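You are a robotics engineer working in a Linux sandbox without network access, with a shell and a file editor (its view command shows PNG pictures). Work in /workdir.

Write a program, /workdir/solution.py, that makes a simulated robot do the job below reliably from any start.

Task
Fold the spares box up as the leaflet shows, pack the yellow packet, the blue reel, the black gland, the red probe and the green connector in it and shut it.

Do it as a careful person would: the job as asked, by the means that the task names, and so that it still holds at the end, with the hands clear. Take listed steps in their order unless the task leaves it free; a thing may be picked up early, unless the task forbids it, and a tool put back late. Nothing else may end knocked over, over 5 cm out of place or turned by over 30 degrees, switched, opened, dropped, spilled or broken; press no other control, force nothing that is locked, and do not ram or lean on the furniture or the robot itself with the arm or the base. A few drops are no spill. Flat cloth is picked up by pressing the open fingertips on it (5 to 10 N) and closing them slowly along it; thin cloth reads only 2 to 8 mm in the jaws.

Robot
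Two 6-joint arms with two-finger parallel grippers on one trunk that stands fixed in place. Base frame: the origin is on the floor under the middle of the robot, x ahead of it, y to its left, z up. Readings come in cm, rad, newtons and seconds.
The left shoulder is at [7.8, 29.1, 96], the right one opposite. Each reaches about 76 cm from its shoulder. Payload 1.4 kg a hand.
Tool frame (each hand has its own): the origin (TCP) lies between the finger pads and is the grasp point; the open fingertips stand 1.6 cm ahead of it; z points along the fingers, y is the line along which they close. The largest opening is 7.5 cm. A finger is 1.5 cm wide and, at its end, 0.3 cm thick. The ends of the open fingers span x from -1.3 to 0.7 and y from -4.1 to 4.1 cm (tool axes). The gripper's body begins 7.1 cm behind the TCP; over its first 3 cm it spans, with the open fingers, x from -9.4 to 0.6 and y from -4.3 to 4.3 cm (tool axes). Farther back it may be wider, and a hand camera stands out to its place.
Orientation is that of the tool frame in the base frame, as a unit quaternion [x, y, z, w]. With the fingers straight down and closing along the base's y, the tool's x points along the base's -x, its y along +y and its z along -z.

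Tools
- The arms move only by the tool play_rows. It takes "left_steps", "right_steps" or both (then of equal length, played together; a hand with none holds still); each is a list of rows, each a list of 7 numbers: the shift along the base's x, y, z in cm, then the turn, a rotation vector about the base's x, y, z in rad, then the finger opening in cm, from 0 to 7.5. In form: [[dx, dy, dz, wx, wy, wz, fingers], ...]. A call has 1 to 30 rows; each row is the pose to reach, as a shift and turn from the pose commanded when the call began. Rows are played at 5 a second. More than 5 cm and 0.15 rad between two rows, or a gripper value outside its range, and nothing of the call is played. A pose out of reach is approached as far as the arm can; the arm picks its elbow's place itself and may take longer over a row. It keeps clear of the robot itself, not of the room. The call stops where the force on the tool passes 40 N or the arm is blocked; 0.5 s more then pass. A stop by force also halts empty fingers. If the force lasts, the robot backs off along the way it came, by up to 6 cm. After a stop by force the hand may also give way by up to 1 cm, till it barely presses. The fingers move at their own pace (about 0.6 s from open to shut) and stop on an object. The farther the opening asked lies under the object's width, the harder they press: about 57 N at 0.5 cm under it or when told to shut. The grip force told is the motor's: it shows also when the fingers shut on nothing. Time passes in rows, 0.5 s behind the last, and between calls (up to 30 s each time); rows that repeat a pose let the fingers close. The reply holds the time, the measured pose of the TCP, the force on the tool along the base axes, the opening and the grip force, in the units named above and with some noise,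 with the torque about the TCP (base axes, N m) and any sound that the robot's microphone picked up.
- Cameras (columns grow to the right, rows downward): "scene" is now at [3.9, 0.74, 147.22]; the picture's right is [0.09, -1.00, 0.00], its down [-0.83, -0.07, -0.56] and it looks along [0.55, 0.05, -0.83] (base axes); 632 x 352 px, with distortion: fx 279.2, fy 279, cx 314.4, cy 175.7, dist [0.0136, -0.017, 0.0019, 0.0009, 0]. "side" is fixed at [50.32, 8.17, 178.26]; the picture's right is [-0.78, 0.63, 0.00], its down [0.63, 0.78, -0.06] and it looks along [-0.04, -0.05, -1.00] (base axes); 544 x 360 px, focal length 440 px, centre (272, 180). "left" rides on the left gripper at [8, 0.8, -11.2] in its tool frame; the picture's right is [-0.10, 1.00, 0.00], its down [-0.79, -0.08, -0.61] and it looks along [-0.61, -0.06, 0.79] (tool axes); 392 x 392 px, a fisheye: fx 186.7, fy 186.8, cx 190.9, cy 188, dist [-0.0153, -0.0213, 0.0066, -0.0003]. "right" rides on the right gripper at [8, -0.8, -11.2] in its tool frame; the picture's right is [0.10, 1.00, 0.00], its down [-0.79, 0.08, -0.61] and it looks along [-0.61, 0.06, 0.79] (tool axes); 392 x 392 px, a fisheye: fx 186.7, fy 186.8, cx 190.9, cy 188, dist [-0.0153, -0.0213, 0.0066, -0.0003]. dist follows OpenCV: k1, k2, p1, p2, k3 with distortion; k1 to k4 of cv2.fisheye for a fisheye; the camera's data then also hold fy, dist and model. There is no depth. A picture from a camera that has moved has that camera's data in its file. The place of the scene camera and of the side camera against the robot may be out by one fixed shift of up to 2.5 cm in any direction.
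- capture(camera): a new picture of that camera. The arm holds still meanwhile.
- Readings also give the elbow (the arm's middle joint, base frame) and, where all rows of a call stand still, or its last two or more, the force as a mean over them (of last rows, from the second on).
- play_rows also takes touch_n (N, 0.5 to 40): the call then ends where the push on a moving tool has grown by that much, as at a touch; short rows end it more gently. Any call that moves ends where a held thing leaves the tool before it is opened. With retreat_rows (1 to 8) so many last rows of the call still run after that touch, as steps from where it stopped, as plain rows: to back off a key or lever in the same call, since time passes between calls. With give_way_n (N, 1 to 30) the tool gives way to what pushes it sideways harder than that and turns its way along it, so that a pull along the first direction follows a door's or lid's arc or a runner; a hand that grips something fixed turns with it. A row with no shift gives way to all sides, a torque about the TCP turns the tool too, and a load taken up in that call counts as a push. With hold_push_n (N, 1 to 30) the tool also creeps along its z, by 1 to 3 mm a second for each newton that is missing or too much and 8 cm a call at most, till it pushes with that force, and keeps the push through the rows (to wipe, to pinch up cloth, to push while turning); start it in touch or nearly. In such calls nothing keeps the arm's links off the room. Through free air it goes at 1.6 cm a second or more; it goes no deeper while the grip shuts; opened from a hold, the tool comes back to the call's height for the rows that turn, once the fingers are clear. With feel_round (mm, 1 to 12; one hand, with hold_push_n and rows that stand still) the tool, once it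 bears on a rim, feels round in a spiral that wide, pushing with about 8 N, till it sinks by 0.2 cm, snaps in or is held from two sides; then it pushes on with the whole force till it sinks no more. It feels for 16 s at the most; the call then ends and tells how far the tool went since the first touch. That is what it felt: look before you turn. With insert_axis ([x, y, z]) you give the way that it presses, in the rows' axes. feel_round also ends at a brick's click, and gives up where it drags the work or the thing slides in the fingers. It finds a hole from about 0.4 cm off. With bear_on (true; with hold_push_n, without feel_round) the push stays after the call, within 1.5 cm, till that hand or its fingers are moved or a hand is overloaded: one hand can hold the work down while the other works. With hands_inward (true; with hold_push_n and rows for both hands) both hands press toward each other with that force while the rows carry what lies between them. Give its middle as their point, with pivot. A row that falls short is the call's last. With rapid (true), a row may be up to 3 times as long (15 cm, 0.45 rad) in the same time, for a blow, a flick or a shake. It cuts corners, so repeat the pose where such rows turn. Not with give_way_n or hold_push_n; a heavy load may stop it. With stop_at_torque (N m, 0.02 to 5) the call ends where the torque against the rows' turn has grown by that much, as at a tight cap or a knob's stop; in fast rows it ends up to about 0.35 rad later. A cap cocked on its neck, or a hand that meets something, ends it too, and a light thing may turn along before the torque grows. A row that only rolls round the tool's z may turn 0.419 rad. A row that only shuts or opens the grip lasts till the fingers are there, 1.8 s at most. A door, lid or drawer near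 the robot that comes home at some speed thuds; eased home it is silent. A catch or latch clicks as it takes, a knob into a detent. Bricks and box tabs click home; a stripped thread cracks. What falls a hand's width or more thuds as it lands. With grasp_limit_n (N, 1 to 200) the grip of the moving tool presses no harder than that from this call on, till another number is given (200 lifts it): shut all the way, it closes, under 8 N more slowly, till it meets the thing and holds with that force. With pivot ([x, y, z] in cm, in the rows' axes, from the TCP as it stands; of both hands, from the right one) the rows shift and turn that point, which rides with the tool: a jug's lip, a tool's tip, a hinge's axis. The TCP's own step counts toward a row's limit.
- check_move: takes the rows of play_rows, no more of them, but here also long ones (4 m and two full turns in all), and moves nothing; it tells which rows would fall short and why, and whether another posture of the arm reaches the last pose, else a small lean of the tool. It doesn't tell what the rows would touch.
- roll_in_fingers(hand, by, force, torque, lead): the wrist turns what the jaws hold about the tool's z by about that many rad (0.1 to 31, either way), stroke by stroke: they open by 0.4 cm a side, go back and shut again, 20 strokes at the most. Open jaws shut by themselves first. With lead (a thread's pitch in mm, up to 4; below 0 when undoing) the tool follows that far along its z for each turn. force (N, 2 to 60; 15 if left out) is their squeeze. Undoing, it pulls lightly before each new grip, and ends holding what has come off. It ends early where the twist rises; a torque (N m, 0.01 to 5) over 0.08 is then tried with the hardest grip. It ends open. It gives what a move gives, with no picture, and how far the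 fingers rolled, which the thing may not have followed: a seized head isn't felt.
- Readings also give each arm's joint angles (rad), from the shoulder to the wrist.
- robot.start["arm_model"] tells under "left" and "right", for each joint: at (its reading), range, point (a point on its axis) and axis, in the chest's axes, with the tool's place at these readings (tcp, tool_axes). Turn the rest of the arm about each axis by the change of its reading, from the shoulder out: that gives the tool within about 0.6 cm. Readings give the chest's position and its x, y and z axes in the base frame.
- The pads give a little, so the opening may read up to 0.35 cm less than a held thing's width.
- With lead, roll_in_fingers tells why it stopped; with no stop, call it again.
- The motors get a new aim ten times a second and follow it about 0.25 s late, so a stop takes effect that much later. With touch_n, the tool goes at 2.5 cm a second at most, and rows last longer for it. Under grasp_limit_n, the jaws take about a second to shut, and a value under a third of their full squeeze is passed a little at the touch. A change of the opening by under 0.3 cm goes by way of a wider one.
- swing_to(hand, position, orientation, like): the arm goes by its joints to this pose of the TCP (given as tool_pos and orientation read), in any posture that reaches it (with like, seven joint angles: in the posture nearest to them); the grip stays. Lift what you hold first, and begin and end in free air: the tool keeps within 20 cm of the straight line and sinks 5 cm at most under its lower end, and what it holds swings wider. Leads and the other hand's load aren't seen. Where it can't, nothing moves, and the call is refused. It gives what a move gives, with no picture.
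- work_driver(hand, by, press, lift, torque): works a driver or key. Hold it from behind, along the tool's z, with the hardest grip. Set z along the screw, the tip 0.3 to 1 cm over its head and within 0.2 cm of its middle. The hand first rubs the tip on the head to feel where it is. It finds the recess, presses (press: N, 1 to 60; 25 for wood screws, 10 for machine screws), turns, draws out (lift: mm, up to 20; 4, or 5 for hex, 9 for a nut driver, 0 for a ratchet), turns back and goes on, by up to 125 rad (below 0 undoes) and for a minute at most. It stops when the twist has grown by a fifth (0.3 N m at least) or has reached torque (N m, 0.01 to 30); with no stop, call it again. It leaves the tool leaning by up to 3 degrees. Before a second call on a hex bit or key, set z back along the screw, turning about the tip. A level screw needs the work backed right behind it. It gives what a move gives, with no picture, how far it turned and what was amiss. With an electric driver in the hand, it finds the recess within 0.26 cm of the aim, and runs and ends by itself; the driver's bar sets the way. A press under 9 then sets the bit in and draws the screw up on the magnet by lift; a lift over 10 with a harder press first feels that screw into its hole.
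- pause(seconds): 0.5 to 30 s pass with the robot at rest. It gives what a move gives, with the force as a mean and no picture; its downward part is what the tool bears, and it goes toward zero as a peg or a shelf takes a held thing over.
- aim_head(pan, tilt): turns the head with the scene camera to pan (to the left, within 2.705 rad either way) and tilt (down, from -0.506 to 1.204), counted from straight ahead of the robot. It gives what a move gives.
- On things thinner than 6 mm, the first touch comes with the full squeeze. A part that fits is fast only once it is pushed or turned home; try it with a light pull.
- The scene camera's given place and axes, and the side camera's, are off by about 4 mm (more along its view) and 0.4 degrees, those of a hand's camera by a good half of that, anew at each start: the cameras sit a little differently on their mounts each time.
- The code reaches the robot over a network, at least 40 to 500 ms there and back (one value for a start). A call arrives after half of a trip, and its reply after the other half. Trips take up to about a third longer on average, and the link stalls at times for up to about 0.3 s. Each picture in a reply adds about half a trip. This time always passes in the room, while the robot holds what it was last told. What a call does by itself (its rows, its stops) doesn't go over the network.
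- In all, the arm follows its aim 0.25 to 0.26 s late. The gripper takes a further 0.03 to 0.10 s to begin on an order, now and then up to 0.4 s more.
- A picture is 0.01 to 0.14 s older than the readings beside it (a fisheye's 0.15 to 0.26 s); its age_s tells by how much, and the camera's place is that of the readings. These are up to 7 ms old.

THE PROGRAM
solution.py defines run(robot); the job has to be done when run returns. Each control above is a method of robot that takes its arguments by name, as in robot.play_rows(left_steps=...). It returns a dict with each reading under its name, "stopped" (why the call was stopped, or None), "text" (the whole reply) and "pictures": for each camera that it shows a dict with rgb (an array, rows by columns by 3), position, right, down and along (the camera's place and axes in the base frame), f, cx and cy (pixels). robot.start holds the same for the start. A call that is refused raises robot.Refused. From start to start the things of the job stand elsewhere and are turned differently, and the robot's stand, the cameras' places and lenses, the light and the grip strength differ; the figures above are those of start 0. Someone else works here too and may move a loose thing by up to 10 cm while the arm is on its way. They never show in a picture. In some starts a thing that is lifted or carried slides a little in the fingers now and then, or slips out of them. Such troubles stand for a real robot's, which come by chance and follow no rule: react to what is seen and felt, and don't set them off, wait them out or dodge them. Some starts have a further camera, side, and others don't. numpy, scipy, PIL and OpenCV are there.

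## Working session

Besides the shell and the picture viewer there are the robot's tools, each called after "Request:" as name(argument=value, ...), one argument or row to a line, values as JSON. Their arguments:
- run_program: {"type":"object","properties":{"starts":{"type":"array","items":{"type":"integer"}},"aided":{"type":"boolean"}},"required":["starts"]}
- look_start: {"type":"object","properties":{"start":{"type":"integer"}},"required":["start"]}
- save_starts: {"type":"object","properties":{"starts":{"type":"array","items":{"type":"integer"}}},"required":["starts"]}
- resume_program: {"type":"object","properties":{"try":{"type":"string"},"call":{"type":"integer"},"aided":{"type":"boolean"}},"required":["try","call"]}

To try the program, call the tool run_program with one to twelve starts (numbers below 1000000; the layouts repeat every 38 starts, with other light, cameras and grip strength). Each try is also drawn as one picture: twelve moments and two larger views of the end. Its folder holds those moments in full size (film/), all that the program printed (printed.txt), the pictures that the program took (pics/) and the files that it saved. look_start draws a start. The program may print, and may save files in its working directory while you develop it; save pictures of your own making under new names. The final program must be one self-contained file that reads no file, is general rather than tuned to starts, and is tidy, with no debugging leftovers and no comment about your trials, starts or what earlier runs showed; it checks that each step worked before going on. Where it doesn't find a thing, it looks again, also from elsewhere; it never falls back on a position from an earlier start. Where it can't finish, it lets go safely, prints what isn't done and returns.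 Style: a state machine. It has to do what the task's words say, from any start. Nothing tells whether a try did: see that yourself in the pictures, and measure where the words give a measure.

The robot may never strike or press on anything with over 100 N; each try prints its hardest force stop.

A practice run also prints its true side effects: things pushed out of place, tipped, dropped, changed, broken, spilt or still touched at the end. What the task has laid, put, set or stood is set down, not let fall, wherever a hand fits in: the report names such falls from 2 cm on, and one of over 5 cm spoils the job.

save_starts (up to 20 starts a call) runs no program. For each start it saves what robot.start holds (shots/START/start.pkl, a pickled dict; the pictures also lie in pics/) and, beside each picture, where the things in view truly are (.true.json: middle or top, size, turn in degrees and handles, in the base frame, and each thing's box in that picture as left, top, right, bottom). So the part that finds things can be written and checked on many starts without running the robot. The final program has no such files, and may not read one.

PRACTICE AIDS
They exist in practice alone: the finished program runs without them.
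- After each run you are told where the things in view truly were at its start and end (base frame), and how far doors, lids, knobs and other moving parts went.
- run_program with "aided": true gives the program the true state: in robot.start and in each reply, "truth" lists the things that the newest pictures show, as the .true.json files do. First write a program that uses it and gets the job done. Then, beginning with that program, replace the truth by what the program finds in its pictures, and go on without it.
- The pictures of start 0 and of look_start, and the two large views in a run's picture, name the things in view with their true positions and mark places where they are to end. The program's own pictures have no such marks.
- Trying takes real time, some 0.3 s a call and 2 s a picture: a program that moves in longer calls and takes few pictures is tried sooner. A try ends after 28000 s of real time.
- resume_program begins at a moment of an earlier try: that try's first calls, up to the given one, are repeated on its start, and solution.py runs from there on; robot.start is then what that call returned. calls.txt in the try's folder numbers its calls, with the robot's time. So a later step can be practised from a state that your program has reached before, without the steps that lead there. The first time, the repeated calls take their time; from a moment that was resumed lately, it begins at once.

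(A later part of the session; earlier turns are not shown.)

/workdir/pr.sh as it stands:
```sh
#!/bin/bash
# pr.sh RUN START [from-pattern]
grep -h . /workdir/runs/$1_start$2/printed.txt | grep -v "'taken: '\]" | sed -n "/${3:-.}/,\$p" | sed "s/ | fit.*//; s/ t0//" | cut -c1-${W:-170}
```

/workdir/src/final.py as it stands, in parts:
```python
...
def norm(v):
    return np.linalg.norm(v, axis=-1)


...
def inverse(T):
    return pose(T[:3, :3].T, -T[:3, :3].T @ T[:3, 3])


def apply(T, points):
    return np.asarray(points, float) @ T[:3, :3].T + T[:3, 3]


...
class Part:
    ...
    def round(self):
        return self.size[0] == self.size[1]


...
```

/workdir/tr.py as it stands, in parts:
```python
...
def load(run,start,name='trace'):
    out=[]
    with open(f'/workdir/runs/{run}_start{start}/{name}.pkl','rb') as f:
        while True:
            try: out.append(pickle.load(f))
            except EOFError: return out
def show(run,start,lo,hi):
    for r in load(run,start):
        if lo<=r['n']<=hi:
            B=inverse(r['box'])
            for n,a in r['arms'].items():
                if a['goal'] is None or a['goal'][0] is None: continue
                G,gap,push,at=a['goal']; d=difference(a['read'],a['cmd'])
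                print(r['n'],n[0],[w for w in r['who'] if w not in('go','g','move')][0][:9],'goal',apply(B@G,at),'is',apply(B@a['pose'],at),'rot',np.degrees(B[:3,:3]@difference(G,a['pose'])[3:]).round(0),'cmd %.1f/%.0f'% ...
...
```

```bash
cd /workdir && grep -h "look.*[LR]S=" runs/061_*/printed.txt | grep 'E=' | grep -v "WT=" | cut -c1-120; cat q7.py
```

```text
  look 410s LS=86/88? LFE=-13/-13 LBE=-11/-13? @39.2,4.6,189 
  look 454s RS=88/87? RFE=-12/-10 RBE=-9/-11 @39.3,4.6,189 
  look 1362s LS=84/83? LFE=-0/-1 LBE=1/-1? @39.1,4.1,189 
  look 1408s RS=86/89? RFE=-14/-17 RBE=-14/-17 @39.1,4.1,190 
  look 351s LS=86/86? LFE=-8/-8 LBE=-7/-8? @39.9,5.0,186 
  look 395s RS=88/89? RFE=-16/-16 RBE=-14/-16 @39.8,5.0,186 
  look 428s RS=86/88? RFE=-13/-15 RBE=-10/-15? @38.6,-4.0,349 
  look 473s LS=80/77? LFE=-0/-1 LBE=-0/-1 @38.6,-4.1,348 
  look 519s LS=96/94? LFE=7/-35 LBE=-30/-36 @38.6,-4.1,348 
  look 416s LS=84/84? LFE=-1/-1 LBE=1/-1? @37.9,4.7,187 
  look 466s RS=90/90? RFE=-17/-18 RBE=-17/-19 @37.9,4.7,187 
  look 681s LS=86/87? LFE=-9/-10 LBE=-8/-10? @38.6,4.8,188 
  look 721s RS=86/89? RFE=-13/-15 RBE=-12/-16 @38.7,4.8,188 
  look 585s LS=88/88? LFE=-12/-13 LBE=-11/-13? @38.8,3.7,186 
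  look 626s RS=88/89? RFE=-14/-16 RBE=-13/-16 @38.9,3.7,186 
  look 573s LS=86/88? LFE=-15/-15 LBE=-13/-15? @38.6,4.6,188 
  look 620s RS=64/69? RFE=4/-1 RBE=3/-1 @38.7,4.7,189 
  look 665s RS=60/95? RFE=12/-39 RBE=8/-39 @38.7,4.7,189 
  look 711s RS=58/92? RFE=10/-45 RBE=15/-45 @38.7,4.7,189 
  look 630s LS=86/88? LFE=-14/-15 LBE=-12/-16? @36.3,4.7,186 
  look 675s RS=88/88? RFE=-14/-15 RBE=-13/-16 @36.3,4.6,186 
  look 529s LS=86/86? LFE=-6/-7 LBE=-5/-7? @38.9,5.3,187 
  look 570s RS=88/89? RFE=-13/-15 RBE=-13/-15 @38.9,5.3,186 
  look 416s LS=82/83? LFE=0/-1 LBE=1/-1? @36.8,4.9,188 
  look 458s RS=88/86? RFE=-6/-6 RBE=-7/-7 @36.8,4.9,188 
  look 585s LS=88/87? LFE=-10/-11 LBE=-10/-11? @39.4,5.6,188 
  look 636s RS=64/70? RFE=4/-1 RBE=0/-1 @39.6,5.6,188 
  look 686s RS=64/69? RFE=3/-1 RBE=-0/-1 @39.6,5.6,188 
  look 739s RS=96/96? RFE=-38/-41 RBE=1/-41 @39.5,5.6,188 
from tr import *
run=sys.argv[1]
for s in sys.argv[2:]:
    s,_,k=s.partition(':')
    L=load(run,s); ns=[r['n'] for r in L if 'push_over' in r['who'] and 'travel' in r['who'] and r['arms'] and len([1 for a in r['arms'].values() if a['goal']])==1]
    ns=[n for i,n in enumerate(ns) if i==0 or n-ns[i-1]>8]
    for kk in (k or '1').split(','):
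        n0=ns[int(kk)]; n1=[r['n'] for r in L if r['n']>n0 and 'rise' in r['who']][0]
        print('==',s,kk)
        for r in L:
            if n0+2<r['n']<n1-1 and ('settle' not in r['who'] or r['n']>n0+6):
                B=inverse(r['box'])
                for n,a in r['arms'].items():
                    if a['goal'] is None: continue
                    G,gap,push,at=a['goal']; d=difference(a['read'],a['cmd'])
                    print(r['n'],n[0],r['who'][1][:6],'goal',apply(B@G,at),'is',apply(B@a['pose'],at),'rot',np.degrees(B[:3,:3]@difference(G,a['pose'])[3:]).round(0),'cmd %.1f/%.0f'%(norm(d[:3]),np.degrees(norm(d[3:]))),'ff',(B[:3,:3]@push).round(0),'F',(B[:3,:3]@a['force']).round(0))
```

```bash
cd /workdir && python3 q7.py 061 3:0,1,2 9:1,2,3 15:1,2 0:1 4:1 8:1 2>&1 | cut -c1-170; grep -A1 "push_over.*side" runs/061_*/printed.txt | grep '<' | sed 's/.*start//; s/.printed.txt-//' | tr '\n' ' '
```

```text
== 3 0
248 l push_o goal [-5.96 -3.    2.25] is [-6.06 -3.29  2.43] rot [-1.  0.  0.] cmd 8.6/15 ff [  4.   0. -16.] F [-3.  1. 15.]
== 3 1
264 r push_o goal [5.96 3.   2.25] is [9.01 4.92 0.13] rot [ 4. -5.  0.] cmd 3.0/6 ff [ -4.  -0. -16.] F [ 6. -1.  9.]
== 3 2
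279 r push_o goal [5.96 3.   2.25] is [5.38 2.7  2.88] rot [ 0.  2. -0.] cmd 5.5/6 ff [ -4.   0. -18.] F [ 6. -0. 21.]
== 9 1
265 r push_o goal [5.96 3.   2.25] is [9.21 4.72 0.15] rot [ 4. -6. -0.] cmd 3.2/6 ff [ -4.   0. -16.] F [ 5. -1.  9.]
== 9 2
283 r push_o goal [5.96 3.   2.25] is [5.47 4.65 0.29] rot [ 3.  1. -1.] cmd 2.5/3 ff [ -4.   0. -18.] F [ 1. -1.  8.]
== 9 3
303 r push_o goal [5.96 3.   2.25] is [5.3  2.86 2.78] rot [ 1.  2. -0.] cmd 6.2/7 ff [ -5.   0. -21.] F [ 4. -0. 23.]
== 15 1
226 l push_o goal [-5.99  3.    2.32] is [-8.58  4.35  0.93] rot [3. 5. 0.] cmd 3.3/6 ff [  4.  -0. -16.] F [-5. -1. 12.]
== 15 2
243 l push_o goal [-5.96  3.    2.25] is [-5.16  2.42  3.12] rot [-1. -2. -0.] cmd 4.9/5 ff [  4.  -0. -18.] F [-5.  0. 19.]
== 0 1
== 4 1
268 r push_o goal [5.96 3.   2.25] is [6.01 3.04 2.58] rot [ 0.  0. -0.] cmd 4.5/5 ff [ -4.   0. -16.] F [ 4. -0. 18.]
== 8 1
242 r push_o goal [5.97 3.   2.27] is [6.82 2.91 2.29] rot [ 1. -1. -0.] cmd 4.3/6 ff [ -4.  -0. -16.] F [ 6. -1. 13.]
0   <left (0, 18, -90) 1.0> 0   <right (0, 18, -90) 2.3> 13   <left (0, 18, -90) 2.3> 13   <right (0, 18, -90) 1.9> 14   <left (0, 18, 90) 1.3> 14   <right (0, 18, -90) 2.3> 15   <right (0, 18, 90) 1.1> 15   <left (0, 28, 90) 0.9> 15   <left (0, 18, 90) 2.3> 2   <left (0, 18, -90) 2.3> 2   <right (-10, 18, -90) 2.0> 21   <left (0, 18, -90) 2.3> 21   <right (0, 18, -90) 1.4> 28   <left (0, 18, -90) 1.0> 28   <right (0, 18, -90) 1.7> 3   <left (0, 18, -90) 1.7> 3   <right (0, 18, -90) 1.5> 3   <right (0, 18, -90) 2.4> 3   <right (0, 18, -90) 2.3> 34   <left (0, 18, -90) 2.1> 34   <right (-10, 28, -90) 1.2> 4   <left (0, 18, 90) 1.0> 4   <right (0, 18, -90) 1.7> 8   <left (0, 18, -90) 2.2> 8   <right (-10, 18, -90) 1.2> 9   <left (0, 18, -90) 2.3> 9   <right (0, 18, -90) 2.0>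 9   <right (0, 18, -90) 2.2> 9   <right (0, 18, -90) 2.1> 
```

```bash
cd /workdir && cat > q10.py <<'EOF'
from tr import *
run=sys.argv[1]
for s in sys.argv[2:]:
    L=load(run,s); prev=None; k=0
    for r in L:
        if 'push_over' in r['who'] and 'sides' in r['who']+['sides']:
            B=inverse(r['box'])
            for n,a in r['arms'].items():
                if a['goal'] is None: continue
                G,gap,push,at=a['goal']; g=apply(B@G,at); p=apply(B@a['pose'],at); f=B[:3,:3]@push
                if abs(g[1])<4 and norm(f)>2 and 'settle' not in r['who']:
                    print(s,r['n'],n[0],'goal',g[[0,2]],'err in %.2f y %.2f z %.2f'%(-(p-g)[0]*np.sign(g[0]),(p-g)[1],(p-g)[2]),'ff',f[[0,2]].round(1),'F',(B[:3,:3]@a['force']).round(0)[[0,2]])
EOF
python3 q10.py 060 0 2 5 7 8 14 15 20 21 34 | awk '{print}' | grep -v "ff \[ *-\?[3-5]\.[0-9]* *-[12][0-9]" | cut -c1-120 | head -50
```

```text
0 156 l goal [-9.07  3.99] err in 0.33 y -0.21 z -0.59 ff [ 4.1 -0.8] F [-7. -1.]
0 182 r goal [9.24 3.99] err in 0.73 y -0.04 z 0.22 ff [-4.1 -0.6] F [3. 1.]
0 203 r goal [8.13 3.83] err in 0.60 y 0.04 z -0.22 ff [-4.1 -1.7] F [4. 0.]
0 229 r goal [8.09 3.82] err in 1.01 y -0.11 z -0.05 ff [-4.1 -1.8] F [2. 1.]
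2 191 l goal [-9.11  3.99] err in 0.43 y -0.33 z -0.47 ff [ 4.1 -0.7] F [-1.  1.]
2 212 r goal [9.56 4.02] err in 0.54 y 0.14 z 0.46 ff [-4.1 -0.5] F [4. 2.]
5 281 l goal [-9.14  3.99] err in 0.38 y -0.43 z -0.52 ff [ 4.1 -0.7] F [-6.  2.]
5 302 r goal [9.18 3.99] err in 0.62 y 0.10 z 0.48 ff [-4.1 -0.6] F [3. 1.]
5 324 r goal [8.26 3.87] err in 0.86 y -0.01 z -0.20 ff [-4.1 -1.5] F [4. 0.]
5 348 r goal [8.09 3.82] err in 1.31 y -0.21 z 0.33 ff [-4.1 -1.8] F [2. 1.]
8 206 l goal [-9.3   3.99] err in 0.50 y -0.29 z 0.11 ff [ 4.1 -0.5] F [-4.  3.]
8 228 r goal [9.41 4.02] err in 0.89 y -0.32 z 0.22 ff [-4.1 -0.6] F [ 3. -0.]
14 160 l goal [-9.04  3.98] err in 0.27 y -0.21 z -0.63 ff [ 4.1 -0.7] F [-6. -1.]
14 181 r goal [9.24 3.99] err in 0.61 y 0.05 z 0.18 ff [-4.1 -0.6] F [4. 1.]
15 240 r goal [9.17 3.99] err in 0.23 y -0.18 z -0.50 ff [-4.1 -0.7] F [6. 1.]
15 260 l goal [-9.53  4.02] err in 0.56 y 0.15 z 0.58 ff [ 4.1 -0.5] F [-3.  2.]
15 283 l goal [-8.13  3.83] err in 0.88 y -0.04 z 0.06 ff [ 4.1 -1.7] F [-3.  1.]
15 304 l goal [-8.09  3.82] err in 0.86 y -0.01 z -0.08 ff [ 4.1 -1.8] F [-2.  0.]
20 174 l goal [-8.98  3.98] err in 0.41 y -0.23 z 0.32 ff [ 4.1 -0.8] F [-5.  1.]
20 195 r goal [9.25 3.99] err in 0.66 y 0.24 z 0.38 ff [-4.1 -0.6] F [4. 2.]
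20 218 r goal [8.09 3.82] err in 0.83 y 0.07 z 0.05 ff [-4.1 -1.8] F [ 2. -0.]
20 239 r goal [8.09 3.82] err in 0.83 y 0.08 z -0.21 ff [-4.1 -1.8] F [ 3. -0.]
21 327 l goal [-9.26  3.99] err in 0.62 y -0.22 z -0.35 ff [ 4.1 -0.6] F [-2.  1.]
21 348 r goal [9.26 3.99] err in 0.58 y 0.16 z 0.27 ff [-4.1 -0.6] F [5. 2.]
21 370 r goal [8.13 3.83] err in 0.56 y 0.02 z -0.26 ff [-4.1 -1.7] F [3. 0.]
21 391 r goal [8.  3.8] err in 0.94 y 0.05 z -0.08 ff [-4.1 -1.9] F [3. 2.]
34 609 l goal [-9.18  3.99] err in 0.34 y -0.25 z -0.56 ff [ 4.1 -0.6] F [-3.  1.]
34 630 r goal [9.6  4.02] err in 0.49 y -0.04 z 0.34 ff [-4.1 -0.5] F [3. 2.]
34 653 r goal [8.05 3.81] err in 0.94 y 0.08 z -0.11 ff [-4.1 -1.8] F [3. 2.]
34 677 r goal [8.  3.8] err in 1.00 y -0.51 z 0.06 ff [-4.1 -1.9] F [3. 1.]
```

```bash
cd /workdir && W=175 ./pr.sh 061 15 fold_ear | grep -v '^   <' | head -70
```

```text
fold_ear left left back ear
fold_ear left right back ear
  look 601s WT=15/15 LS=90/91 LFE=7/-35 LBE=92/93? RS=88/89? RBE=96/94? @39.8,-1.9,358 
fold_ear right left front ear
fold_ear right right front ear
  look 659s WT=16/15 LS=78/79? LFE=-23/-24 RS=88/88? RFE=94/95 @39.2,-1.2,353 
drag 
  look 688s  @39.7,-2.1,359 
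fold_ear right left front ear
  look 726s WT=15/15 LS=84/86 LFE=98/95 RS=88/88? @39.7,-2.1,359 
roll_front
     rolled [-3.7 -5.8  3.5] FW=80 WT=50 IW=71 LS=92 RS=92 LFE=100 RFE=95? @39.6,-1.3,359 gap 4.23 f8 [-0.8, -1.4, 17.4] [-1.8, -2.0, 12.3]
   STOP 341 row 3 (right hand): the held thing left the tool; the commanded pose  [-0.4, 0.2, 0.3] [-0.3, 1.8, 1.0]
     down 0 8 [-3.9 -5.6  2.1] FW=77 IW=121 LS=92 RS=91 LFE=91 RFE=95? @39.8,-1.2,359 gap 4.63 f46 [-0.5, -1.6, 19.7] [3.2, 1.1, 3.2]
lock_front
     let go [-7.  -7.4  9.1] FW=43 WT=17 IW=71 LS=92 RS=89 LFE=91 RFE=95? @39.8,-1.2,359 gap 6.53 f0 [0.1, -1.2, 21.1] [0.8, -0.1, -1.0]
  look 781s FW=43/43 WT=39/17 IW=50/71 @40.0,-1.9,359 
roll_front
   STOP 367 row 21 (right hand): the force on the tool passed its limit at 43 N ( [-2.2, 1.4, 0.8] [-2.7, -1.3, 1.0]
recover
  look 824s FW=42/44 WT=47/26 IW=52/72 @39.8,-1.4,358 
roll_front
   STOP 385 row 22 (right hand): the force on the tool passed its limit at 43 N ( [-0.3, 0.6, 1.3] [0.9, -0.6, 1.7]
recover
  look 868s FW=42/43 WT=47/26 IW=50/72 @39.9,-1.1,358 
roll_front
   STOP 403 row 22 (right hand): the force on the tool passed its limit at 43 N ( [-0.4, 0.5, -0.1] [-0.4, -1.2, 2.1]
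recover
  look 911s FW=42/44 WT=48/26 IW=50/72 @39.8,-0.7,358 
roll_front
   STOP 421 row 22 (right hand): the force on the tool passed its limit at 43 N ( [-0.2, -0.3, 0.0] [0.1, -0.8, 0.4]
recover
  look 955s FW=42/43 WT=48/26 IW=50/72 @39.8,-0.3,358 
Stopped because locking the front wall failed. Not done: rolling over the front wall, folding in the wings and the flap, raising the lid, packing the parts, shutting the box.
Not packed: yellow packet, blue reel, black gland, red probe, green connector.
FINAL FRONT locking the front wall failed FW=43 WT=26 IW=72 LS=92 LFE=95 LBE=92 RS=89 RFE=90 RBE=94 @39.6,0.4,358
END sim 970 real 634 cpu 73 
```

```bash
cd /workdir && W=150 ./pr.sh 061 34 'raise_lid' | grep -v '^   <' | head -75; echo; W=130 ./pr.sh 061 13 | grep -v '^   <' | sed -n 1,75p
```

```text
raise_lid
  look 1540s BW=39/42? LID=5/0 @39.1,-0.3,177 
pick left yellow packet (0, 18)
put left 
  locate 0.72 moved 0.3 box(-3.5 -2.9 179) 
  look 1581s  @39.2,-0.1,177 
pick left blue reel (0, 18)
put left 
  locate 0.90 moved 0.2 box(-3.2 3.2 90) 
  look 1613s  @39.2,-0.1,177 
set_aside black gland 
pick left black gland (45, -8)
   -> False
  parts bla0.44 red0.82 gre0.88 bla0.27 red0.44 gre-0.04 bla0.38 red0.87 gre0.86 bla0.36 red0.71 gre0.02 bla0.19 red0.49 gre0.03 bla0.19 red0.65 gre-0
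set_aside black gland 
pick left black gland (270, -8)
  locate 0.28 moved 0.0 box(19.5 -24.9 -169) 
   -> False
  parts bla0.43 red0.82 gre0.88 bla0.32 red0.29 gre-0.06 bla0.38 red0.86 gre0.84 bla0.34 red0.68 gre0.03 bla0.19 red0.49 gre0.05 bla0.14 red0.64 gre-0
set_aside black gland 
pick left black gland (270, -8)
  locate 0.28 moved 0.0 box(19.5 -25.1 -169) 
   -> False
  parts bla0.44 red0.82 gre0.87 bla0.23 red0.34 gre-0.02 bla0.37 red0.88 gre0.83 bla0.35 red0.69 gre0.02 bla0.20 red0.42 gre0.08 bla0.18 red0.72 gre-0
set_aside black gland 
pick left black gland (75, -8)
   ! 825 row 2 (row 2: meets the robot's body; short by 3.0 cm and 0.052 rad)"]
   ! 826 row 1 (row 1: meets the robot's body; short by 2.0 cm and 0.035 rad)"]
   ! 827 row 1 (row 1: meets the robot's body; short by 2.0 cm and 0.035 rad)"]
   ! 828 row 1 (row 1: meets the robot's body; short by 2.0 cm and 0.035 rad)"]
   ! 829 row 1 (row 1: meets the robot's body; short by 2.1 cm and 0.035 rad)"]
   ! 830 row 1 (row 1: meets the robot's body; short by 1.1 cm and 0.017 rad)"]
   -> False
  parts bla0.45 red0.82 gre0.85 bla0.23 red0.34 gre-0.05 bla0.36 red0.88 gre0.79 bla0.35 red0.66 gre-0.03 bla0.18 red0.44 gre0.06 bla0.21 red0.74 gre-
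set_aside black gland 
pick left black gland (270, -8)
  locate 0.34 moved 0.0 box(19.5 -25.1 -165) 
   -> False
  parts bla0.42 red0.82 gre0.85 bla0.23 red0.37 gre-0.06 bla0.35 red0.86 gre0.83 bla0.34 red0.73 gre-0.02 bla0.24 red0.50 gre-0.03 bla0.19 red0.70 gre
set_aside black gland 
pick left black gland (105, -8)
  locate 0.32 moved 0.0 box(19.7 -25.3 -1)  ERR bla 0.1 -0.3 -14
   -> False
  parts bla0.44 red0.82 gre0.86 bla0.26 red0.28 gre-0.06 bla0.36 red0.87 gre0.79 bla0.33 red0.65 gre0.00 bla0.19 red0.45 gre0.07 bla0.19 red0.70 gre-0
set_aside black gland 
pick left black gland (270, -8)
  locate 0.35 moved 0.0 box(19.5 -25.1 -165) 
   -> False
  parts 21,26 ERR bla -0.1 0.1 14 54,-30 40,-35
Stopped because packing the black gland failed. Not done: packing the parts, shutting the box.
Not packed: black gland, red probe, green connector.
   ! 925 row 2 (row 2: joint 4 at its end ; short by 0.4 cm and 0.0 rad)']
   ! 927 row 3 (row 3: joint 4 at its end ; short by 2.3 cm and 0.0 rad)']
FINAL PACK packing the black gland failed FW=90? WT=86? IW=94? BW=41? FL=63 LS=90? LFE=90? LBE=93? LW=103 RS=91? RFE=90? RBE=90? RW=95 @39.5,-0.3,177
END sim 2121 real 1332 cpu 233 

cal True [3, 12, 12] rms 0.30 [array([1.1]), array([1.9])]
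table front 21.5 left 41.0 leaflet 60.5 G [ 0.5 -0.4] t=235
  parts yel0.00 blu0.85 bla0.75 red0.78 gre0.80 yel0.00 blu0.87 bla0.66 red0.00 gre0.07 yel0.00 blu0.00 bla0.42 red0.52 gre0.54 ye
set_aside yellow packet 
pick left yellow packet (195, -8)
   ! 132 row 2 (row 2: meets the robot's body; short by 2.2 cm and 0.017 rad)"]
   ! 133 row 1 (row 1: meets the robot's body; short by 1.7 cm and 0.017 rad)"]
   ! 134 row 1 (row 1: meets the robot's body; short by 2.0 cm and 0.035 rad)"]
   ! 135 row 1 (row 1: meets the robot's body; short by 2.0 cm and 0.035 rad)"]
   ! 136 row 1 (row 1: meets the robot's body; short by 2.0 cm and 0.035 rad)"]
   ! 137 row 1 (row 1: meets the robot's body; short by 1.1 cm and 0.017 rad)"]
   -> False
  parts yel0.00 blu0.93 bla0.80 red0.88 gre0.86 yel0.00 blu0.94 bla0.72 red0.00 gre-0.05 yel0.00 blu0.00 bla0.35 red0.64 gre0.56 y
set_aside yellow packet 
pick left yellow packet (180, 38)
  locate 0.54 moved 0.4 box(17.3 -11.8 -113)  ERR yel 0.9 -0.1 1
   ! 166 row 2 (row 2: meets the robot's body; short by 1.2 cm and 0.0 rad)"]
   ! 167 row 1 (row 1: meets the robot's body; short by 0.9 cm and 0.0 rad)"]
   ! 168 row 1 (row 1: meets the robot's body; short by 1.7 cm and 0.017 rad)"]
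   ! 169 row 1 (row 1: meets the robot's body; short by 1.7 cm and 0.017 rad)"]
   ! 170 row 1 (row 1: meets the robot's body; short by 1.6 cm and 0.017 rad)"]
   ! 171 row 1 (row 1: meets the robot's body; short by 1.0 cm and 0.0 rad)"]
   -> False
  parts yel0.00 blu0.93 bla0.84 red0.88 gre0.84 yel0.00 blu0.94 bla0.75 red0.00 gre-0.04 yel0.00 blu0.00 bla0.34 red0.64 gre0.58 y
set_aside yellow packet 
pick left yellow packet (180, 38)
  locate 0.61 moved 0.3 box(16.9 -12.4 -113) 
   ! 200 row 2 (row 2: meets the robot's body; short by 0.8 cm and 0.0 rad)"]
   ! 201 row 1 (row 1: meets the robot's body; short by 0.7 cm and 0.0 rad)"]
   ! 202 row 1 (row 1: meets the robot's body; short by 2.9 cm and 0.017 rad)"]
   ! 203 row 1 (row 1: meets the robot's body; short by 2.8 cm and 0.035 rad)"]
   ! 204 row 1 (row 1: meets the robot's body; short by 2.8 cm and 0.017 rad)"]
   ! 205 row 1 (row 1: meets the robot's body; short by 1.1 cm and 0.0 rad)"]
   -> False
  parts yel0.00 blu0.93 bla0.83 red0.88 gre0.87 yel0.00 blu0.94 bla0.74 red0.00 gre-0.03 yel0.00 blu0.00 bla0.35 red0.61 gre0.61 y
set_aside yellow packet 
pick left yellow packet (180, 38)
  locate 0.61 moved 0.3 box(16.9 -12.4 -113) 
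   ! 234 row 2 (row 2: meets the robot's body; short by 0.6 cm and 0.0 rad)"]
   ! 235 row 1 (row 1: meets the robot's body; short by 0.7 cm and 0.0 rad)"]
   ! 236 row 1 (row 1: meets the robot's body; short by 2.8 cm and 0.017 rad)"]
   ! 237 row 1 (row 1: meets the robot's body; short by 2.8 cm and 0.035 rad)"]
   ! 238 row 1 (row 1: meets the robot's body; short by 2.8 cm and 0.035 rad)"]
   ! 239 row 1 (row 1: meets the robot's body; short by 1.1 cm and 0.0 rad)"]
   -> False
  parts yel0.00 blu0.93 bla0.83 red0.88 gre0.87 yel0.00 blu0.94 bla0.74 red0.00 gre-0.00 yel0.00 blu0.00 bla0.34 red0.67 gre0.58 y
set_aside yellow packet 
pick left yellow packet (180, 38)
  locate 0.53 moved 0.4 box(17.3 -11.8 -113)  ERR yel 0.9 -0.1 1
   ! 268 row 2 (row 2: meets the robot's body; short by 1.4 cm and 0.0 rad)"]
   ! 269 row 1 (row 1: meets the robot's body; short by 0.7 cm and 0.0 rad)"]
   ! 270 row 1 (row 1: meets the robot's body; short by 1.6 cm and 0.017 rad)"]
   ! 271 row 1 (row 1: meets the robot's body; short by 1.5 cm and 0.017 rad)"]
   ! 272 row 1 (row 1: meets the robot's body; short by 1.5 cm and 0.017 rad)"]
   ! 273 row 1 (row 1: meets the robot's body; short by 1.2 cm and 0.0 rad)"]
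   -> False
  parts yel0.00 blu0.93 bla0.84 red0.88 gre0.87 yel0.00 blu0.94 bla0.75 red0.00 gre-0.06 yel0.00 blu0.00 bla0.35 red0.66 gre0.58 y
set_aside blue reel 
pick left blue reel (0, 10)
put left 
  parts yel0.00 blu0.93 bla0.83 red0.88 gre0.89 yel0.00 blu0.94 bla0.71 red0.00 gre-0.00 yel0.00 blu0.00 bla0.37 red0.61 gre0.58 y
set_aside black gland 
pick left black gland (180, 10)
put left 
  parts yel0.00 blu0.92 bla0.82 red0.88 gre0.89 yel0.00 blu0.94 bla0.67 red0.00 gre-0.04 yel0.00 blu0.00 bla0.33 red0.63 gre0.61 y
set_aside green connector 
pick right green connector (0, 10)
put right 
  parts yel0.00 blu0.93 bla0.81 red0.88 gre0.87 yel0.00 blu0.95 bla0.67 red0.00 gre-0.05 yel0.00 blu0.00 bla0.33 red0.63 gre0.87 y
  look 1075s  @41.9,-0.4,193 
drag 
  look 1104s  @38.9,4.2,189 
pinch_up left wall top 0 0
   STOP 433 row 9 (left hand): the held thing left the tool; the commanded pose i [1.5, -1.8, -1.7] [0.6, -0.1, -0.9]
  look 1145s WT=7/8 @39.0,4.2,189 
```

```bash
cd /workdir && grep -h "rolled\|  down \|squeezed\|pressed\|eased\|let go" runs/061_start{0,2,4,8,13,14,21,28,34}/printed.txt | sed 's/ @.*gap/ gap/; s/LS=.*RFE=[0-9?]*//' | cut -c1-120; python3 tr.py 061 15 338 346; python3 tr.py 061 15 365 368; python3 sn.py 061 rolled,down 15 0
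```

```text
     rolled [ 3.7 -5.7  3.6] FW=80 WT=57 IW=65  gap 4.15 f5 [-2.1, 1.7, 12.3] [-0.4, 0.4, 21.2]
     down 0 8 [ 4.7 -6.2  1.1] FW=88 WT=74 IW=83  gap 3.73 f1 [0.6, -2.0, 2.1] [0.3, -0.6, 21.1]
     squeezed [ 4.5 -6.6  1.4] FW=90 WT=66 IW=114  gap 0.85 f57 [0.1, -2.3, 2.2] [0.3, -0.1, 20.4]
     pressed [-6.1 -5.6  4.5] FW=90 WT=71 IW=109  gap 0.88 f20 [-0.9, 0.9, 0.3] [1.1, -1.6, 17.3]
     eased 0.35 [ 4.9 -7.2  0.5] FW=90 WT=82 IW=97  gap 1.21 f0 [-0.5, -0.4, 5.6] [0.0, -1.3, 7.8]
     let go [ 7.1 -7.2  8.8] FW=90 WT=82 IW=97  gap 6.48 f0 [0.4, -0.2, -0.6] [0.9, -0.8, 7.8]
     released [0.3 4.3 5. ] BW=87 LID=86 FL=92 LW=103? RW=102 FW=90 gap 0.01 f41 [1.5, -0.6, -1.1] [0.0, 0.7, 3.8]
     rolled [ 3.8 -5.8  3.6] FW=81 WT=54 IW=64  gap 4.23 f9 [-1.8, 1.5, 14.2] [0.0, 0.4, 19.6]
     down -3 12 [ 3.6 -5.6  2.8] FW=91 WT=36 IW=96  gap 3.76 f2 [-1.2, -1.6, 19.1] [-0.6, -0.6, 22.4]
     squeezed [ 5.1 -6.8  0.6] FW=90 WT=67 IW=113  gap 0.85 f51 [0.0, -2.0, 0.6] [-0.6, 0.3, 22.1]
     pressed [-7.1 -5.7  4.5] FW=90 WT=80 IW=100  gap 0.92 f7 [-1.0, -0.2, 0.4] [0.5, -2.1, 17.9]
     eased 0 [ 4.9 -6.9  0.3] FW=90 WT=82 IW=99  gap 0.92 f6 [-0.7, -1.5, 9.3] [0.2, -1.8, 16.5]
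     let go [ 7.3 -7.3  8.5] FW=90 WT=82 IW=97  gap 6.53 f0 [-0.5, -1.0, -2.0] [-0.5, -1.5, 17.3]
     released [0.3 4.5 4.7] BW=87 LID=88 FL=91 LW=103? RW=103 FW=90 gap 0.03 f22 [0.8, -1.2, -1.1] [0.3, 0.3, 2.4]
     rolled [ 3.6 -5.4  3.5] FW=79 WT=54 IW=71  gap 4.24 f5 [0.8, -1.1, 8.8] [-0.6, 0.1, 22.2]
     down 0 8 [ 4.9 -6.5  0.5] FW=89 WT=82 IW=84  gap 3.78 f2 [1.7, -2.0, 1.3] [-0.7, 0.0, 21.2]
     squeezed [ 4.7 -6.3  0.9] FW=90 WT=68 IW=112  gap 0.84 f52 [0.3, -3.6, 0.8] [-1.1, 0.6, 22.2]
     pressed [-3.8 -3.3  0.1] FW=90 WT=71 IW=109  gap 0.88 f20 [1.3, -0.6, -0.2] [-0.5, -0.7, 8.4]
     eased 0.7 [ 4.7 -6.9  0.5] FW=90 WT=76 IW=103  gap 1.51 f1 [-1.0, -0.8, -0.2] [-0.4, -0.4, 8.1]
     let go [ 7.2 -7.5  8.4] FW=90 WT=76 IW=103  gap 6.51 f0 [0.1, 0.3, -1.8] [0.5, -1.0, 9.1]
     released [0.6 5.3 4.3] BW=88 LID=92 FL=88 LW=103? RW=102 FW=89 gap 0.04 f23 [1.1, -0.5, -1.1] [-0.2, 0.7, 2.2]
     rolled [ 3.3 -5.2  3.5] FW=80 WT=69 IW=54  gap 4.11 f2 [1.4, -2.2, 7.3] [-1.3, -0.9, 23.1]
     down 0 8 [ 4.7 -6.2  0.9] FW=89 WT=91 IW=70  gap 3.73 f2 [0.3, -0.4, 2.3] [-0.1, -0.7, 22.7]
     squeezed [ 4.5 -6.1  1.2] FW=90 WT=70 IW=110  gap 0.87 f53 [-0.7, -2.5, 2.6] [0.1, -0.5, 21.7]
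     pressed [-2.6  2.4  8.9] FW=90 WT=73 IW=108  gap 0.95 f4 [-0.2, 0.4, 0.0] [0.1, -0.4, 0.1]
     eased 0.7 [ 4.6 -7.1  0.6] FW=90 WT=75 IW=104  gap 1.53 f0 [-0.1, -0.4, -0.4] [-1.0, -0.4, 0.0]
     let go [ 7.3 -7.1  8.5] FW=90 WT=75 IW=104  gap 6.47 f0 [0.2, -1.1, 0.4] [-0.7, -1.2, -0.2]
     released [0.2 4.7 5. ] BW=87 LID=85 FL=92 LW=103? RW=102 FW=89 gap 0.00 f34 [1.7, 0.0, -1.3] [-0.1, 1.3, 2.4]
     rolled [ 3.1 -5.2  3.7] FW=78 WT=59 IW=64  gap 4.13 f2 [0.6, 0.2, 8.8] [-1.4, 0.0, 22.4]
     down 0 8 [ 4.5 -6.   1.3] FW=88 WT=82 IW=76  gap 3.72 f1 [0.3, -0.8, 2.7] [-0.7, -0.3, 22.8]
     squeezed [ 4.3 -6.1  1.5] FW=90 WT=67 IW=113  gap 0.84 f57 [0.3, -3.1, 1.6] [-0.4, -0.6, 22.1]
     pressed [-6.2 -5.2  4.6] FW=90 WT=80 IW=100  gap 0.94 f7 [0.0, -1.7, 0.8] [0.3, -1.6, 17.9]
     eased 0 [ 4.5 -6.5  0.9] FW=90 WT=82 IW=98  gap 0.94 f7 [0.4, -1.0, 10.3] [0.4, -2.8, 17.4]
     let go [ 7.4 -7.6  8.6] FW=90 WT=83 IW=96  gap 6.49 f0 [1.0, -1.0, 0.0] [0.3, -1.5, 18.1]
     released [0.3 4.4 4.7] BW=87 LID=88 FL=90 LW=103 RW=103 FW=90 gap 0.02 f38 [1.3, -1.1, -1.5] [0.2, -0.1, 2.2]
     rolled [ 3.8 -5.8  3.5] FW=82 WT=72 IW=48  gap 4.23 f5 [-0.4, 2.2, 13.3] [-0.1, -0.2, 19.9]
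     down 0 8 [ 4.5 -6.   1.5] FW=88 WT=81 IW=73  gap 3.75 f1 [2.1, -1.7, 2.0] [-1.7, 0.7, 22.9]
     squeezed [ 4.5 -6.6  1.6] FW=90 WT=66 IW=114  gap 0.84 f46 [-0.8, -2.2, 2.9] [-1.8, 0.2, 23.8]
     pressed [-7.  -5.5  4.5] FW=90 WT=80 IW=100  gap 0.96 f4 [-0.3, -1.4, 0.8] [0.6, -2.6, 16.9]
     eased 0 [ 4.6 -6.7  0.7] FW=90 WT=84 IW=97  gap 0.96 f5 [1.1, -3.0, 6.8] [0.5, -2.0, 17.3]
     let go [ 7.2 -7.1  9. ] FW=90 WT=84 IW=96  gap 6.42 f0 [2.0, -2.8, -0.5] [0.8, -1.0, 16.8]
     released [0.3 4.6 4.9] BW=87 LID=87 FL=91 LW=103? RW=103 FW=90 gap 0.01 f39 [0.9, -0.8, -0.3] [0.5, -0.5, 2.7]
     rolled [ 3.5 -5.2  3.4] FW=80 WT=68 IW=56  gap 4.09 f2 [0.1, -1.2, 9.2] [0.5, 0.4, 22.8]
     down 0 8 [ 4.8 -6.1  0.9] FW=89 WT=94 IW=67  gap 3.74 f1 [1.1, -2.2, 1.2] [-0.3, 0.2, 23.6]
     squeezed [ 4.6 -6.2  1.2] FW=90 WT=68 IW=112  gap 0.86 f51 [-0.9, -2.0, 3.4] [1.0, 0.6, 23.8]
     pressed [-4.  -3.4  0.2] FW=90 WT=73 IW=107  gap 0.93 f6 [0.3, 0.1, 0.6] [0.8, 0.1, 9.3]
     eased 0.7 [ 4.4 -7.   0.6] FW=90 WT=77 IW=102  gap 1.52 f1 [-0.7, 0.5, 1.4] [1.1, -1.1, 9.5]
     let go [ 7.5 -7.5  8.3] FW=90 WT=77 IW=102  gap 6.50 f0 [1.4, -1.5, -1.3] [1.4, 0.0, 9.4]
     released [0.9 5.  4.2] BW=88 LID=94 FL=120? LW=103 RW=102 FW=89 gap 0.01 f30 [-0.3, -0.2, -0.3] [-0.9, -0.7, 3.2]
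     rolled [ 3.7 -6.1  3.8] FW=76 WT=52 IW=69  gap 4.26 f7 [-2.2, 4.1, 16.2] [-1.5, 0.4, 20.9]
     down 3 12 [ 5.8 -6.   0.3] FW=87 WT=64 IW=83  gap 3.73 f0 [2.4, -1.0, 0.9] [-0.5, -0.2, 22.3]
     squeezed [ 5.6 -7.5  0.5] FW=90 WT=66 IW=114  gap 0.85 f49 [-1.4, 1.0, -0.9] [-1.2, 1.0, 22.5]
     pressed [-7.2 -6.4  5. ] FW=90 WT=70 IW=110  gap 0.86 f28 [-0.6, 1.4, -0.5] [1.3, -1.0, 13.4]
     eased 0.35 [ 5.  -7.6  0.3] FW=90 WT=84 IW=97  gap 1.19 f0 [-0.9, 0.0, 6.3] [1.2, -0.5, 13.5]
     let go [ 7.2 -7.2  8.8] FW=90 WT=84 IW=96  gap 6.43 f0 [0.9, -1.1, -0.7] [2.0, -1.5, 13.7]
     released [0.3 4.4 4.9] BW=87 LID=87 FL=91 LW=103? RW=102 FW=90 gap 0.00 f33 [0.9, -0.4, -0.9] [1.4, 0.4, 2.6]
     rolled [ 3.3 -5.2  3.5] FW=77 WT=46 IW=78  gap 4.09 f3 [1.0, -1.1, 8.6] [0.5, 0.6, 20.8]
     down 0 8 [ 5.1 -6.5  0.5] FW=89 WT=78 IW=91  gap 3.76 f1 [0.8, -1.9, 0.6] [0.4, 1.2, 19.8]
     squeezed [ 4.8 -6.1  0.9] FW=90 WT=67 IW=113  gap 0.84 f54 [0.2, -3.8, 2.0] [-0.1, 0.1, 21.0]
     pressed [-4.4 -3.2  0.2] FW=90 WT=74 IW=106  gap 0.93 f6 [0.5, -1.4, 0.5] [0.1, 0.2, 9.4]
     eased 0.7 [ 4.4 -6.8  0.5] FW=90 WT=76 IW=103  gap 1.55 f0 [-0.4, -0.9, -0.8] [-1.1, 0.1, 8.9]
     let go [ 7.1 -7.4  8.4] FW=90 WT=76 IW=103  gap 6.52 f0 [0.2, 0.3, -0.5] [1.3, -0.3, 9.2]
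338 r follow goal [-4.   -3.55  3.55] is [-3.55 -3.6   4.41] rot [ 1. -0. -1.] cmd 4.7/9 gap 4.1 4.23 8.4 F [-2. -2. 12.] 
342 l follow goal [-0.    4.5   0.28] is [-0.06  3.68  0.2 ] rot [-1. -0. -1.] cmd 9.3/16 gap 0 0.0 25.7 F [-1. -0. 21.] 
342 r follow goal [-4.  -3.6  2.4] is [-3.57 -3.22  3.51] rot [ 1. -0. -0.] cmd 0.0/0 gap 3.8 4.63 47.4 F [ 2.  2. -0.] 
343 r follow goal [-4.  -3.6  2.4] is [-3.68 -3.46  2.6 ] rot [ 1. -0. -0.] cmd 4.4/9 gap 3.8 4.63 46.5 F [3. 1. 3.] 
346 r follow goal [-4.  -4.7  1.6] is [-3.86 -3.87  2.21] rot [ 4.  0. -1.] cmd 2.2/6 gap 2.6 4.66 46.6 F [-2. -5. -1.] 
365 l follow goal [-0.    4.5   0.28] is [-0.08  4.23  0.1 ] rot [-0. -0. -1.] cmd 8.8/15 gap 0 0.0 25.0 F [-1. -1. 19.] 
366 r travel goal [ -4.  -12.5  13. ] is [ -3.85 -12.54  13.22] rot [ 0. -0.  0.] cmd 0.2/0 gap 3.4 3.42 0.0 F [-1. -0.  1.] 
367 r follow goal [-4.   -3.55  3.55] is [-4.02 -3.35  8.21] rot [20.  0.  1.] cmd 0.0/0 gap 3.7 4.42 0.1 F [-3. -1.  1.] hand): the force on the tool passed
368 l follow goal [-0.    4.5   0.28] is [-0.12  4.05  0.09] rot [-1. -0. -1.] cmd 8.9/15 gap 0 0.0 25.3 F [-2. -2. 21.] 
```

View /workdir/v/sn.png

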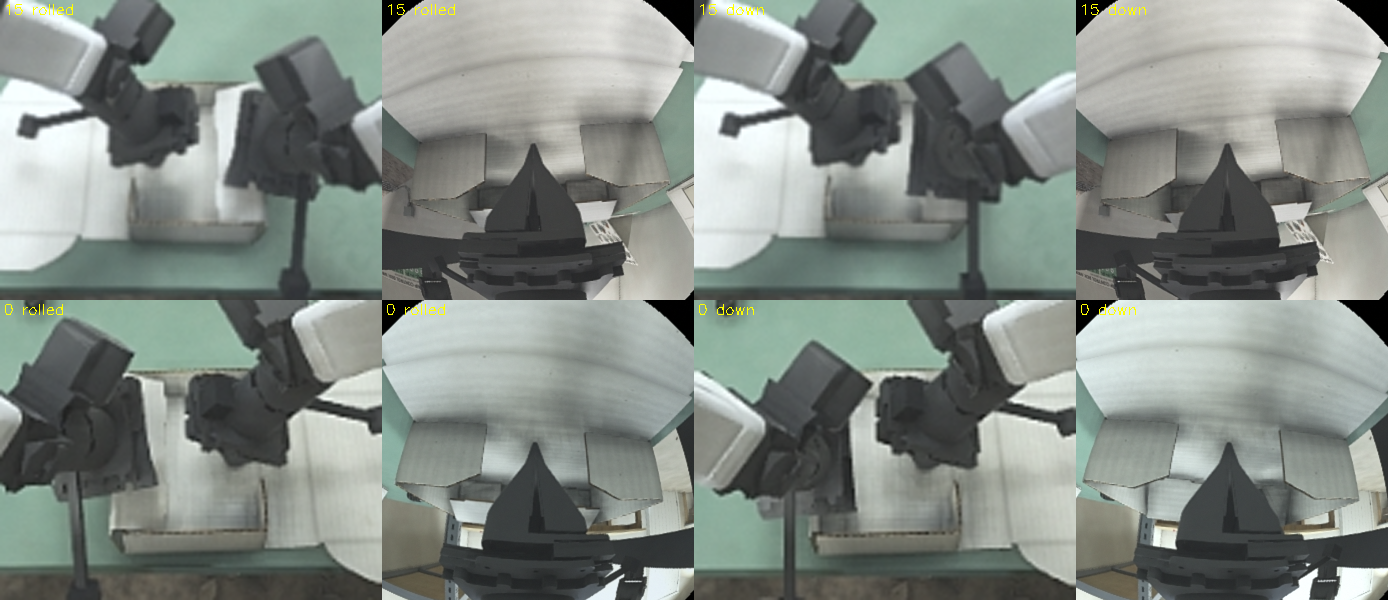

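```bash
cd /workdir && for s in 4 8 21 34; do echo == $s; awk '/^lock_front/{f=1} f{print} /^pinch_up/{if(f) exit}' runs/061_start$s/printed.txt | grep -v 'squeezed\|pressed\|eased\|let go' | cut -c1-130 | head -20; done; python3 - <<'EOF'
from tr import *
for s in (4,21):
    L=load('061',s); ns=[r['n'] for r in L if 'lock_front' in r['who'] and 'press' in r['who']]
    show('061',s,ns[0],ns[-1])
EOF
```

```text
== 4
lock_front
   <right (-6.5, 33, 18, -25) 2.1>
  look 783s FW=88/90 WT=90/76 IW=96/103 @40.8,0.2,181 
press_wall_top
   ! 385 ['heard: click, click']
  look 811s FW=88/89 WT=90/90 IW=96/90 @40.7,0.2,181 
pinch_up right left wing 0 0
== 8
lock_front
   <right (-7.5, 33, 10, -25) 2.0>
   STOP 323 row 3 (left hand): the held thing left the tool; the commanded pose i [0.3, -0.2, 1.2] [0.2, 0.7, -0.9]
   STOP 324 ft hand): the held thing left the tool; the commanded pose is now the [-0.1, 0.7, 0.0] [1.1, 0.6, 0.4]
   STOP 325 row 2 (left hand): the held thing left the tool; the commanded pose i [0.7, 0.0, 0.3] [-0.5, -0.5, -0.4]
   STOP 326 row 3 (left hand): the held thing left the tool; the commanded pose i [0.1, 0.2, 0.8] [0.1, 1.2, -0.3]
   ! 327 row 3 (row 3: meets the other arm; short by 1.2 cm and 0.017 rad)']
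   ! 328 row 1 (row 1: meets the other arm; short by 3.0 cm and 0.052 rad)']
   ! 329 row 1 (row 1: meets the other arm; short by 3.0 cm and 0.052 rad)']
   ! 330 row 1 (row 1: meets the other arm; short by 2.7 cm and 0.052 rad)']
   ! 331 row 1 (row 1: meets the other arm; short by 0.3 cm and 0.0 rad)']
   ! 332 row 1 (row 1: meets the other arm; short by 0.4 cm and 0.017 rad)']
   ! 340 row 1 (row 1: meets the other arm; short by 1.0 cm and 0.0 rad)']
   ! 341 row 1 (row 1: meets the other arm; short by 1.0 cm and 0.0 rad)']
   ! 342 row 1 (row 1: meets the other arm; short by 1.7 cm and 0.0 rad)']
  look 670s FW=88/90 WT=84/75 IW=99/104 @40.4,0.6,182 
press_wall_top
   ! 358 ['heard: click, click']
  look 696s FW=88/90 WT=84/86 IW=99/94 @40.4,0.6,182 
pinch_up right left wing 0 0
== 21
lock_front
   <right (-7.5, 33, 10, -25) 1.6>
  look 962s FW=88/90 WT=86/77 IW=97/102 @41.1,1.5,183 
press_wall_top
   ! 522 ['heard: click, click']
  look 986s FW=86/89 WT=90/88 IW=97/92 @41.0,1.4,183 
pinch_up right left wing 0 0
== 34
lock_front
   <right (-7.5, 33, 10, -25) 1.8>
  look 900s FW=90/90 WT=88/76 IW=96/103 @40.9,0.4,182 
press_wall_top
   ! 430 ['heard: click, click']
  look 928s FW=90/90 WT=88/86 IW=96/93 @40.9,0.4,182 
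pinch_up right left wing 0 0
353 r travel goal [ 1.24 10.81 12.  ] is [ 1.92 11.44 11.12] rot [ 2. -1. -0.] cmd 1.2/2 gap None 0.0 40.4 F [-1.  0. -1.] 
355 r travel goal [-6.5  -6.05 13.55] is [-6.57 -5.96 13.73] rot [ 0.  0. -0.] cmd 0.2/0 gap 0 0.0 40.0 F [ 2.  1. -0.] 
356 r settle goal [-6.5  -6.05  6.35] is [-6.65 -5.96  6.66] rot [ 0.  0. -0.] cmd 0.4/0 gap 0 0.0 40.2 F [-0.  0.  0.] 
357 r settle goal [-6.5  -6.05  6.35] is [-6.52 -6.    6.39] rot [ 0.  0. -0.] cmd 0.4/1 gap 0 0.0 39.7 F [-0.  1.  0.] 
358 r follow goal [-6.5  -6.05  5.55] is [-4.27 -3.94  0.74] rot [ 7. -4.  0.] cmd 4.2/6 gap 0 0.0 40.3 F [1. 1. 8.] 
489 r travel goal [ 1.02 10.99 12.  ] is [ 1.72 11.53 11.08] rot [ 2. -1. -0.] cmd 1.2/2 gap None 0.03 0.1 F [-3. -0. -0.] 
491 r travel goal [-7.5  -6.22 13.55] is [-7.84 -6.13 13.82] rot [-0.  1.  0.] cmd 0.4/1 gap 0 0.03 0.1 F [ 2. -0. -1.] 
492 r settle goal [-7.5  -6.22  6.35] is [-7.66 -6.18  6.92] rot [-0.  1.  0.] cmd 0.6/1 gap 0 0.03 0.0 F [0. 1. 1.] 
493 r settle goal [-7.5  -6.22  6.35] is [-7.35 -6.18  6.08] rot [ 0. -0. -0.] cmd 0.2/0 gap 0 0.03 0.1 F [2. 0. 1.] 
494 r settle goal [-7.5  -6.22  6.35] is [-7.49 -6.12  5.87] rot [ 0. -0. -0.] cmd 0.3/0 gap 0 0.03 0.1 F [3. 2. 0.] 
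495 r settle goal [-7.5  -6.22  6.35] is [-7.42 -6.17  6.08] rot [ 0. -0.  0.] cmd 0.5/0 gap 0 0.03 0.0 F [-2. -1. -1.] 
496 r settle goal [-7.5  -6.22  6.35] is [-7.39 -6.09  6.09] rot [ 0. -0.  0.] cmd 0.7/1 gap 0 0.03 0.2 F [ 0.  1. -0.] 
498 r follow goal [-7.5  -6.22  5.55] is [-4.51 -4.03  0.93] rot [ 7. -6.  0.] cmd 4.7/7 gap 0 0.03 0.0 F [-1. -0.  9.] 
```

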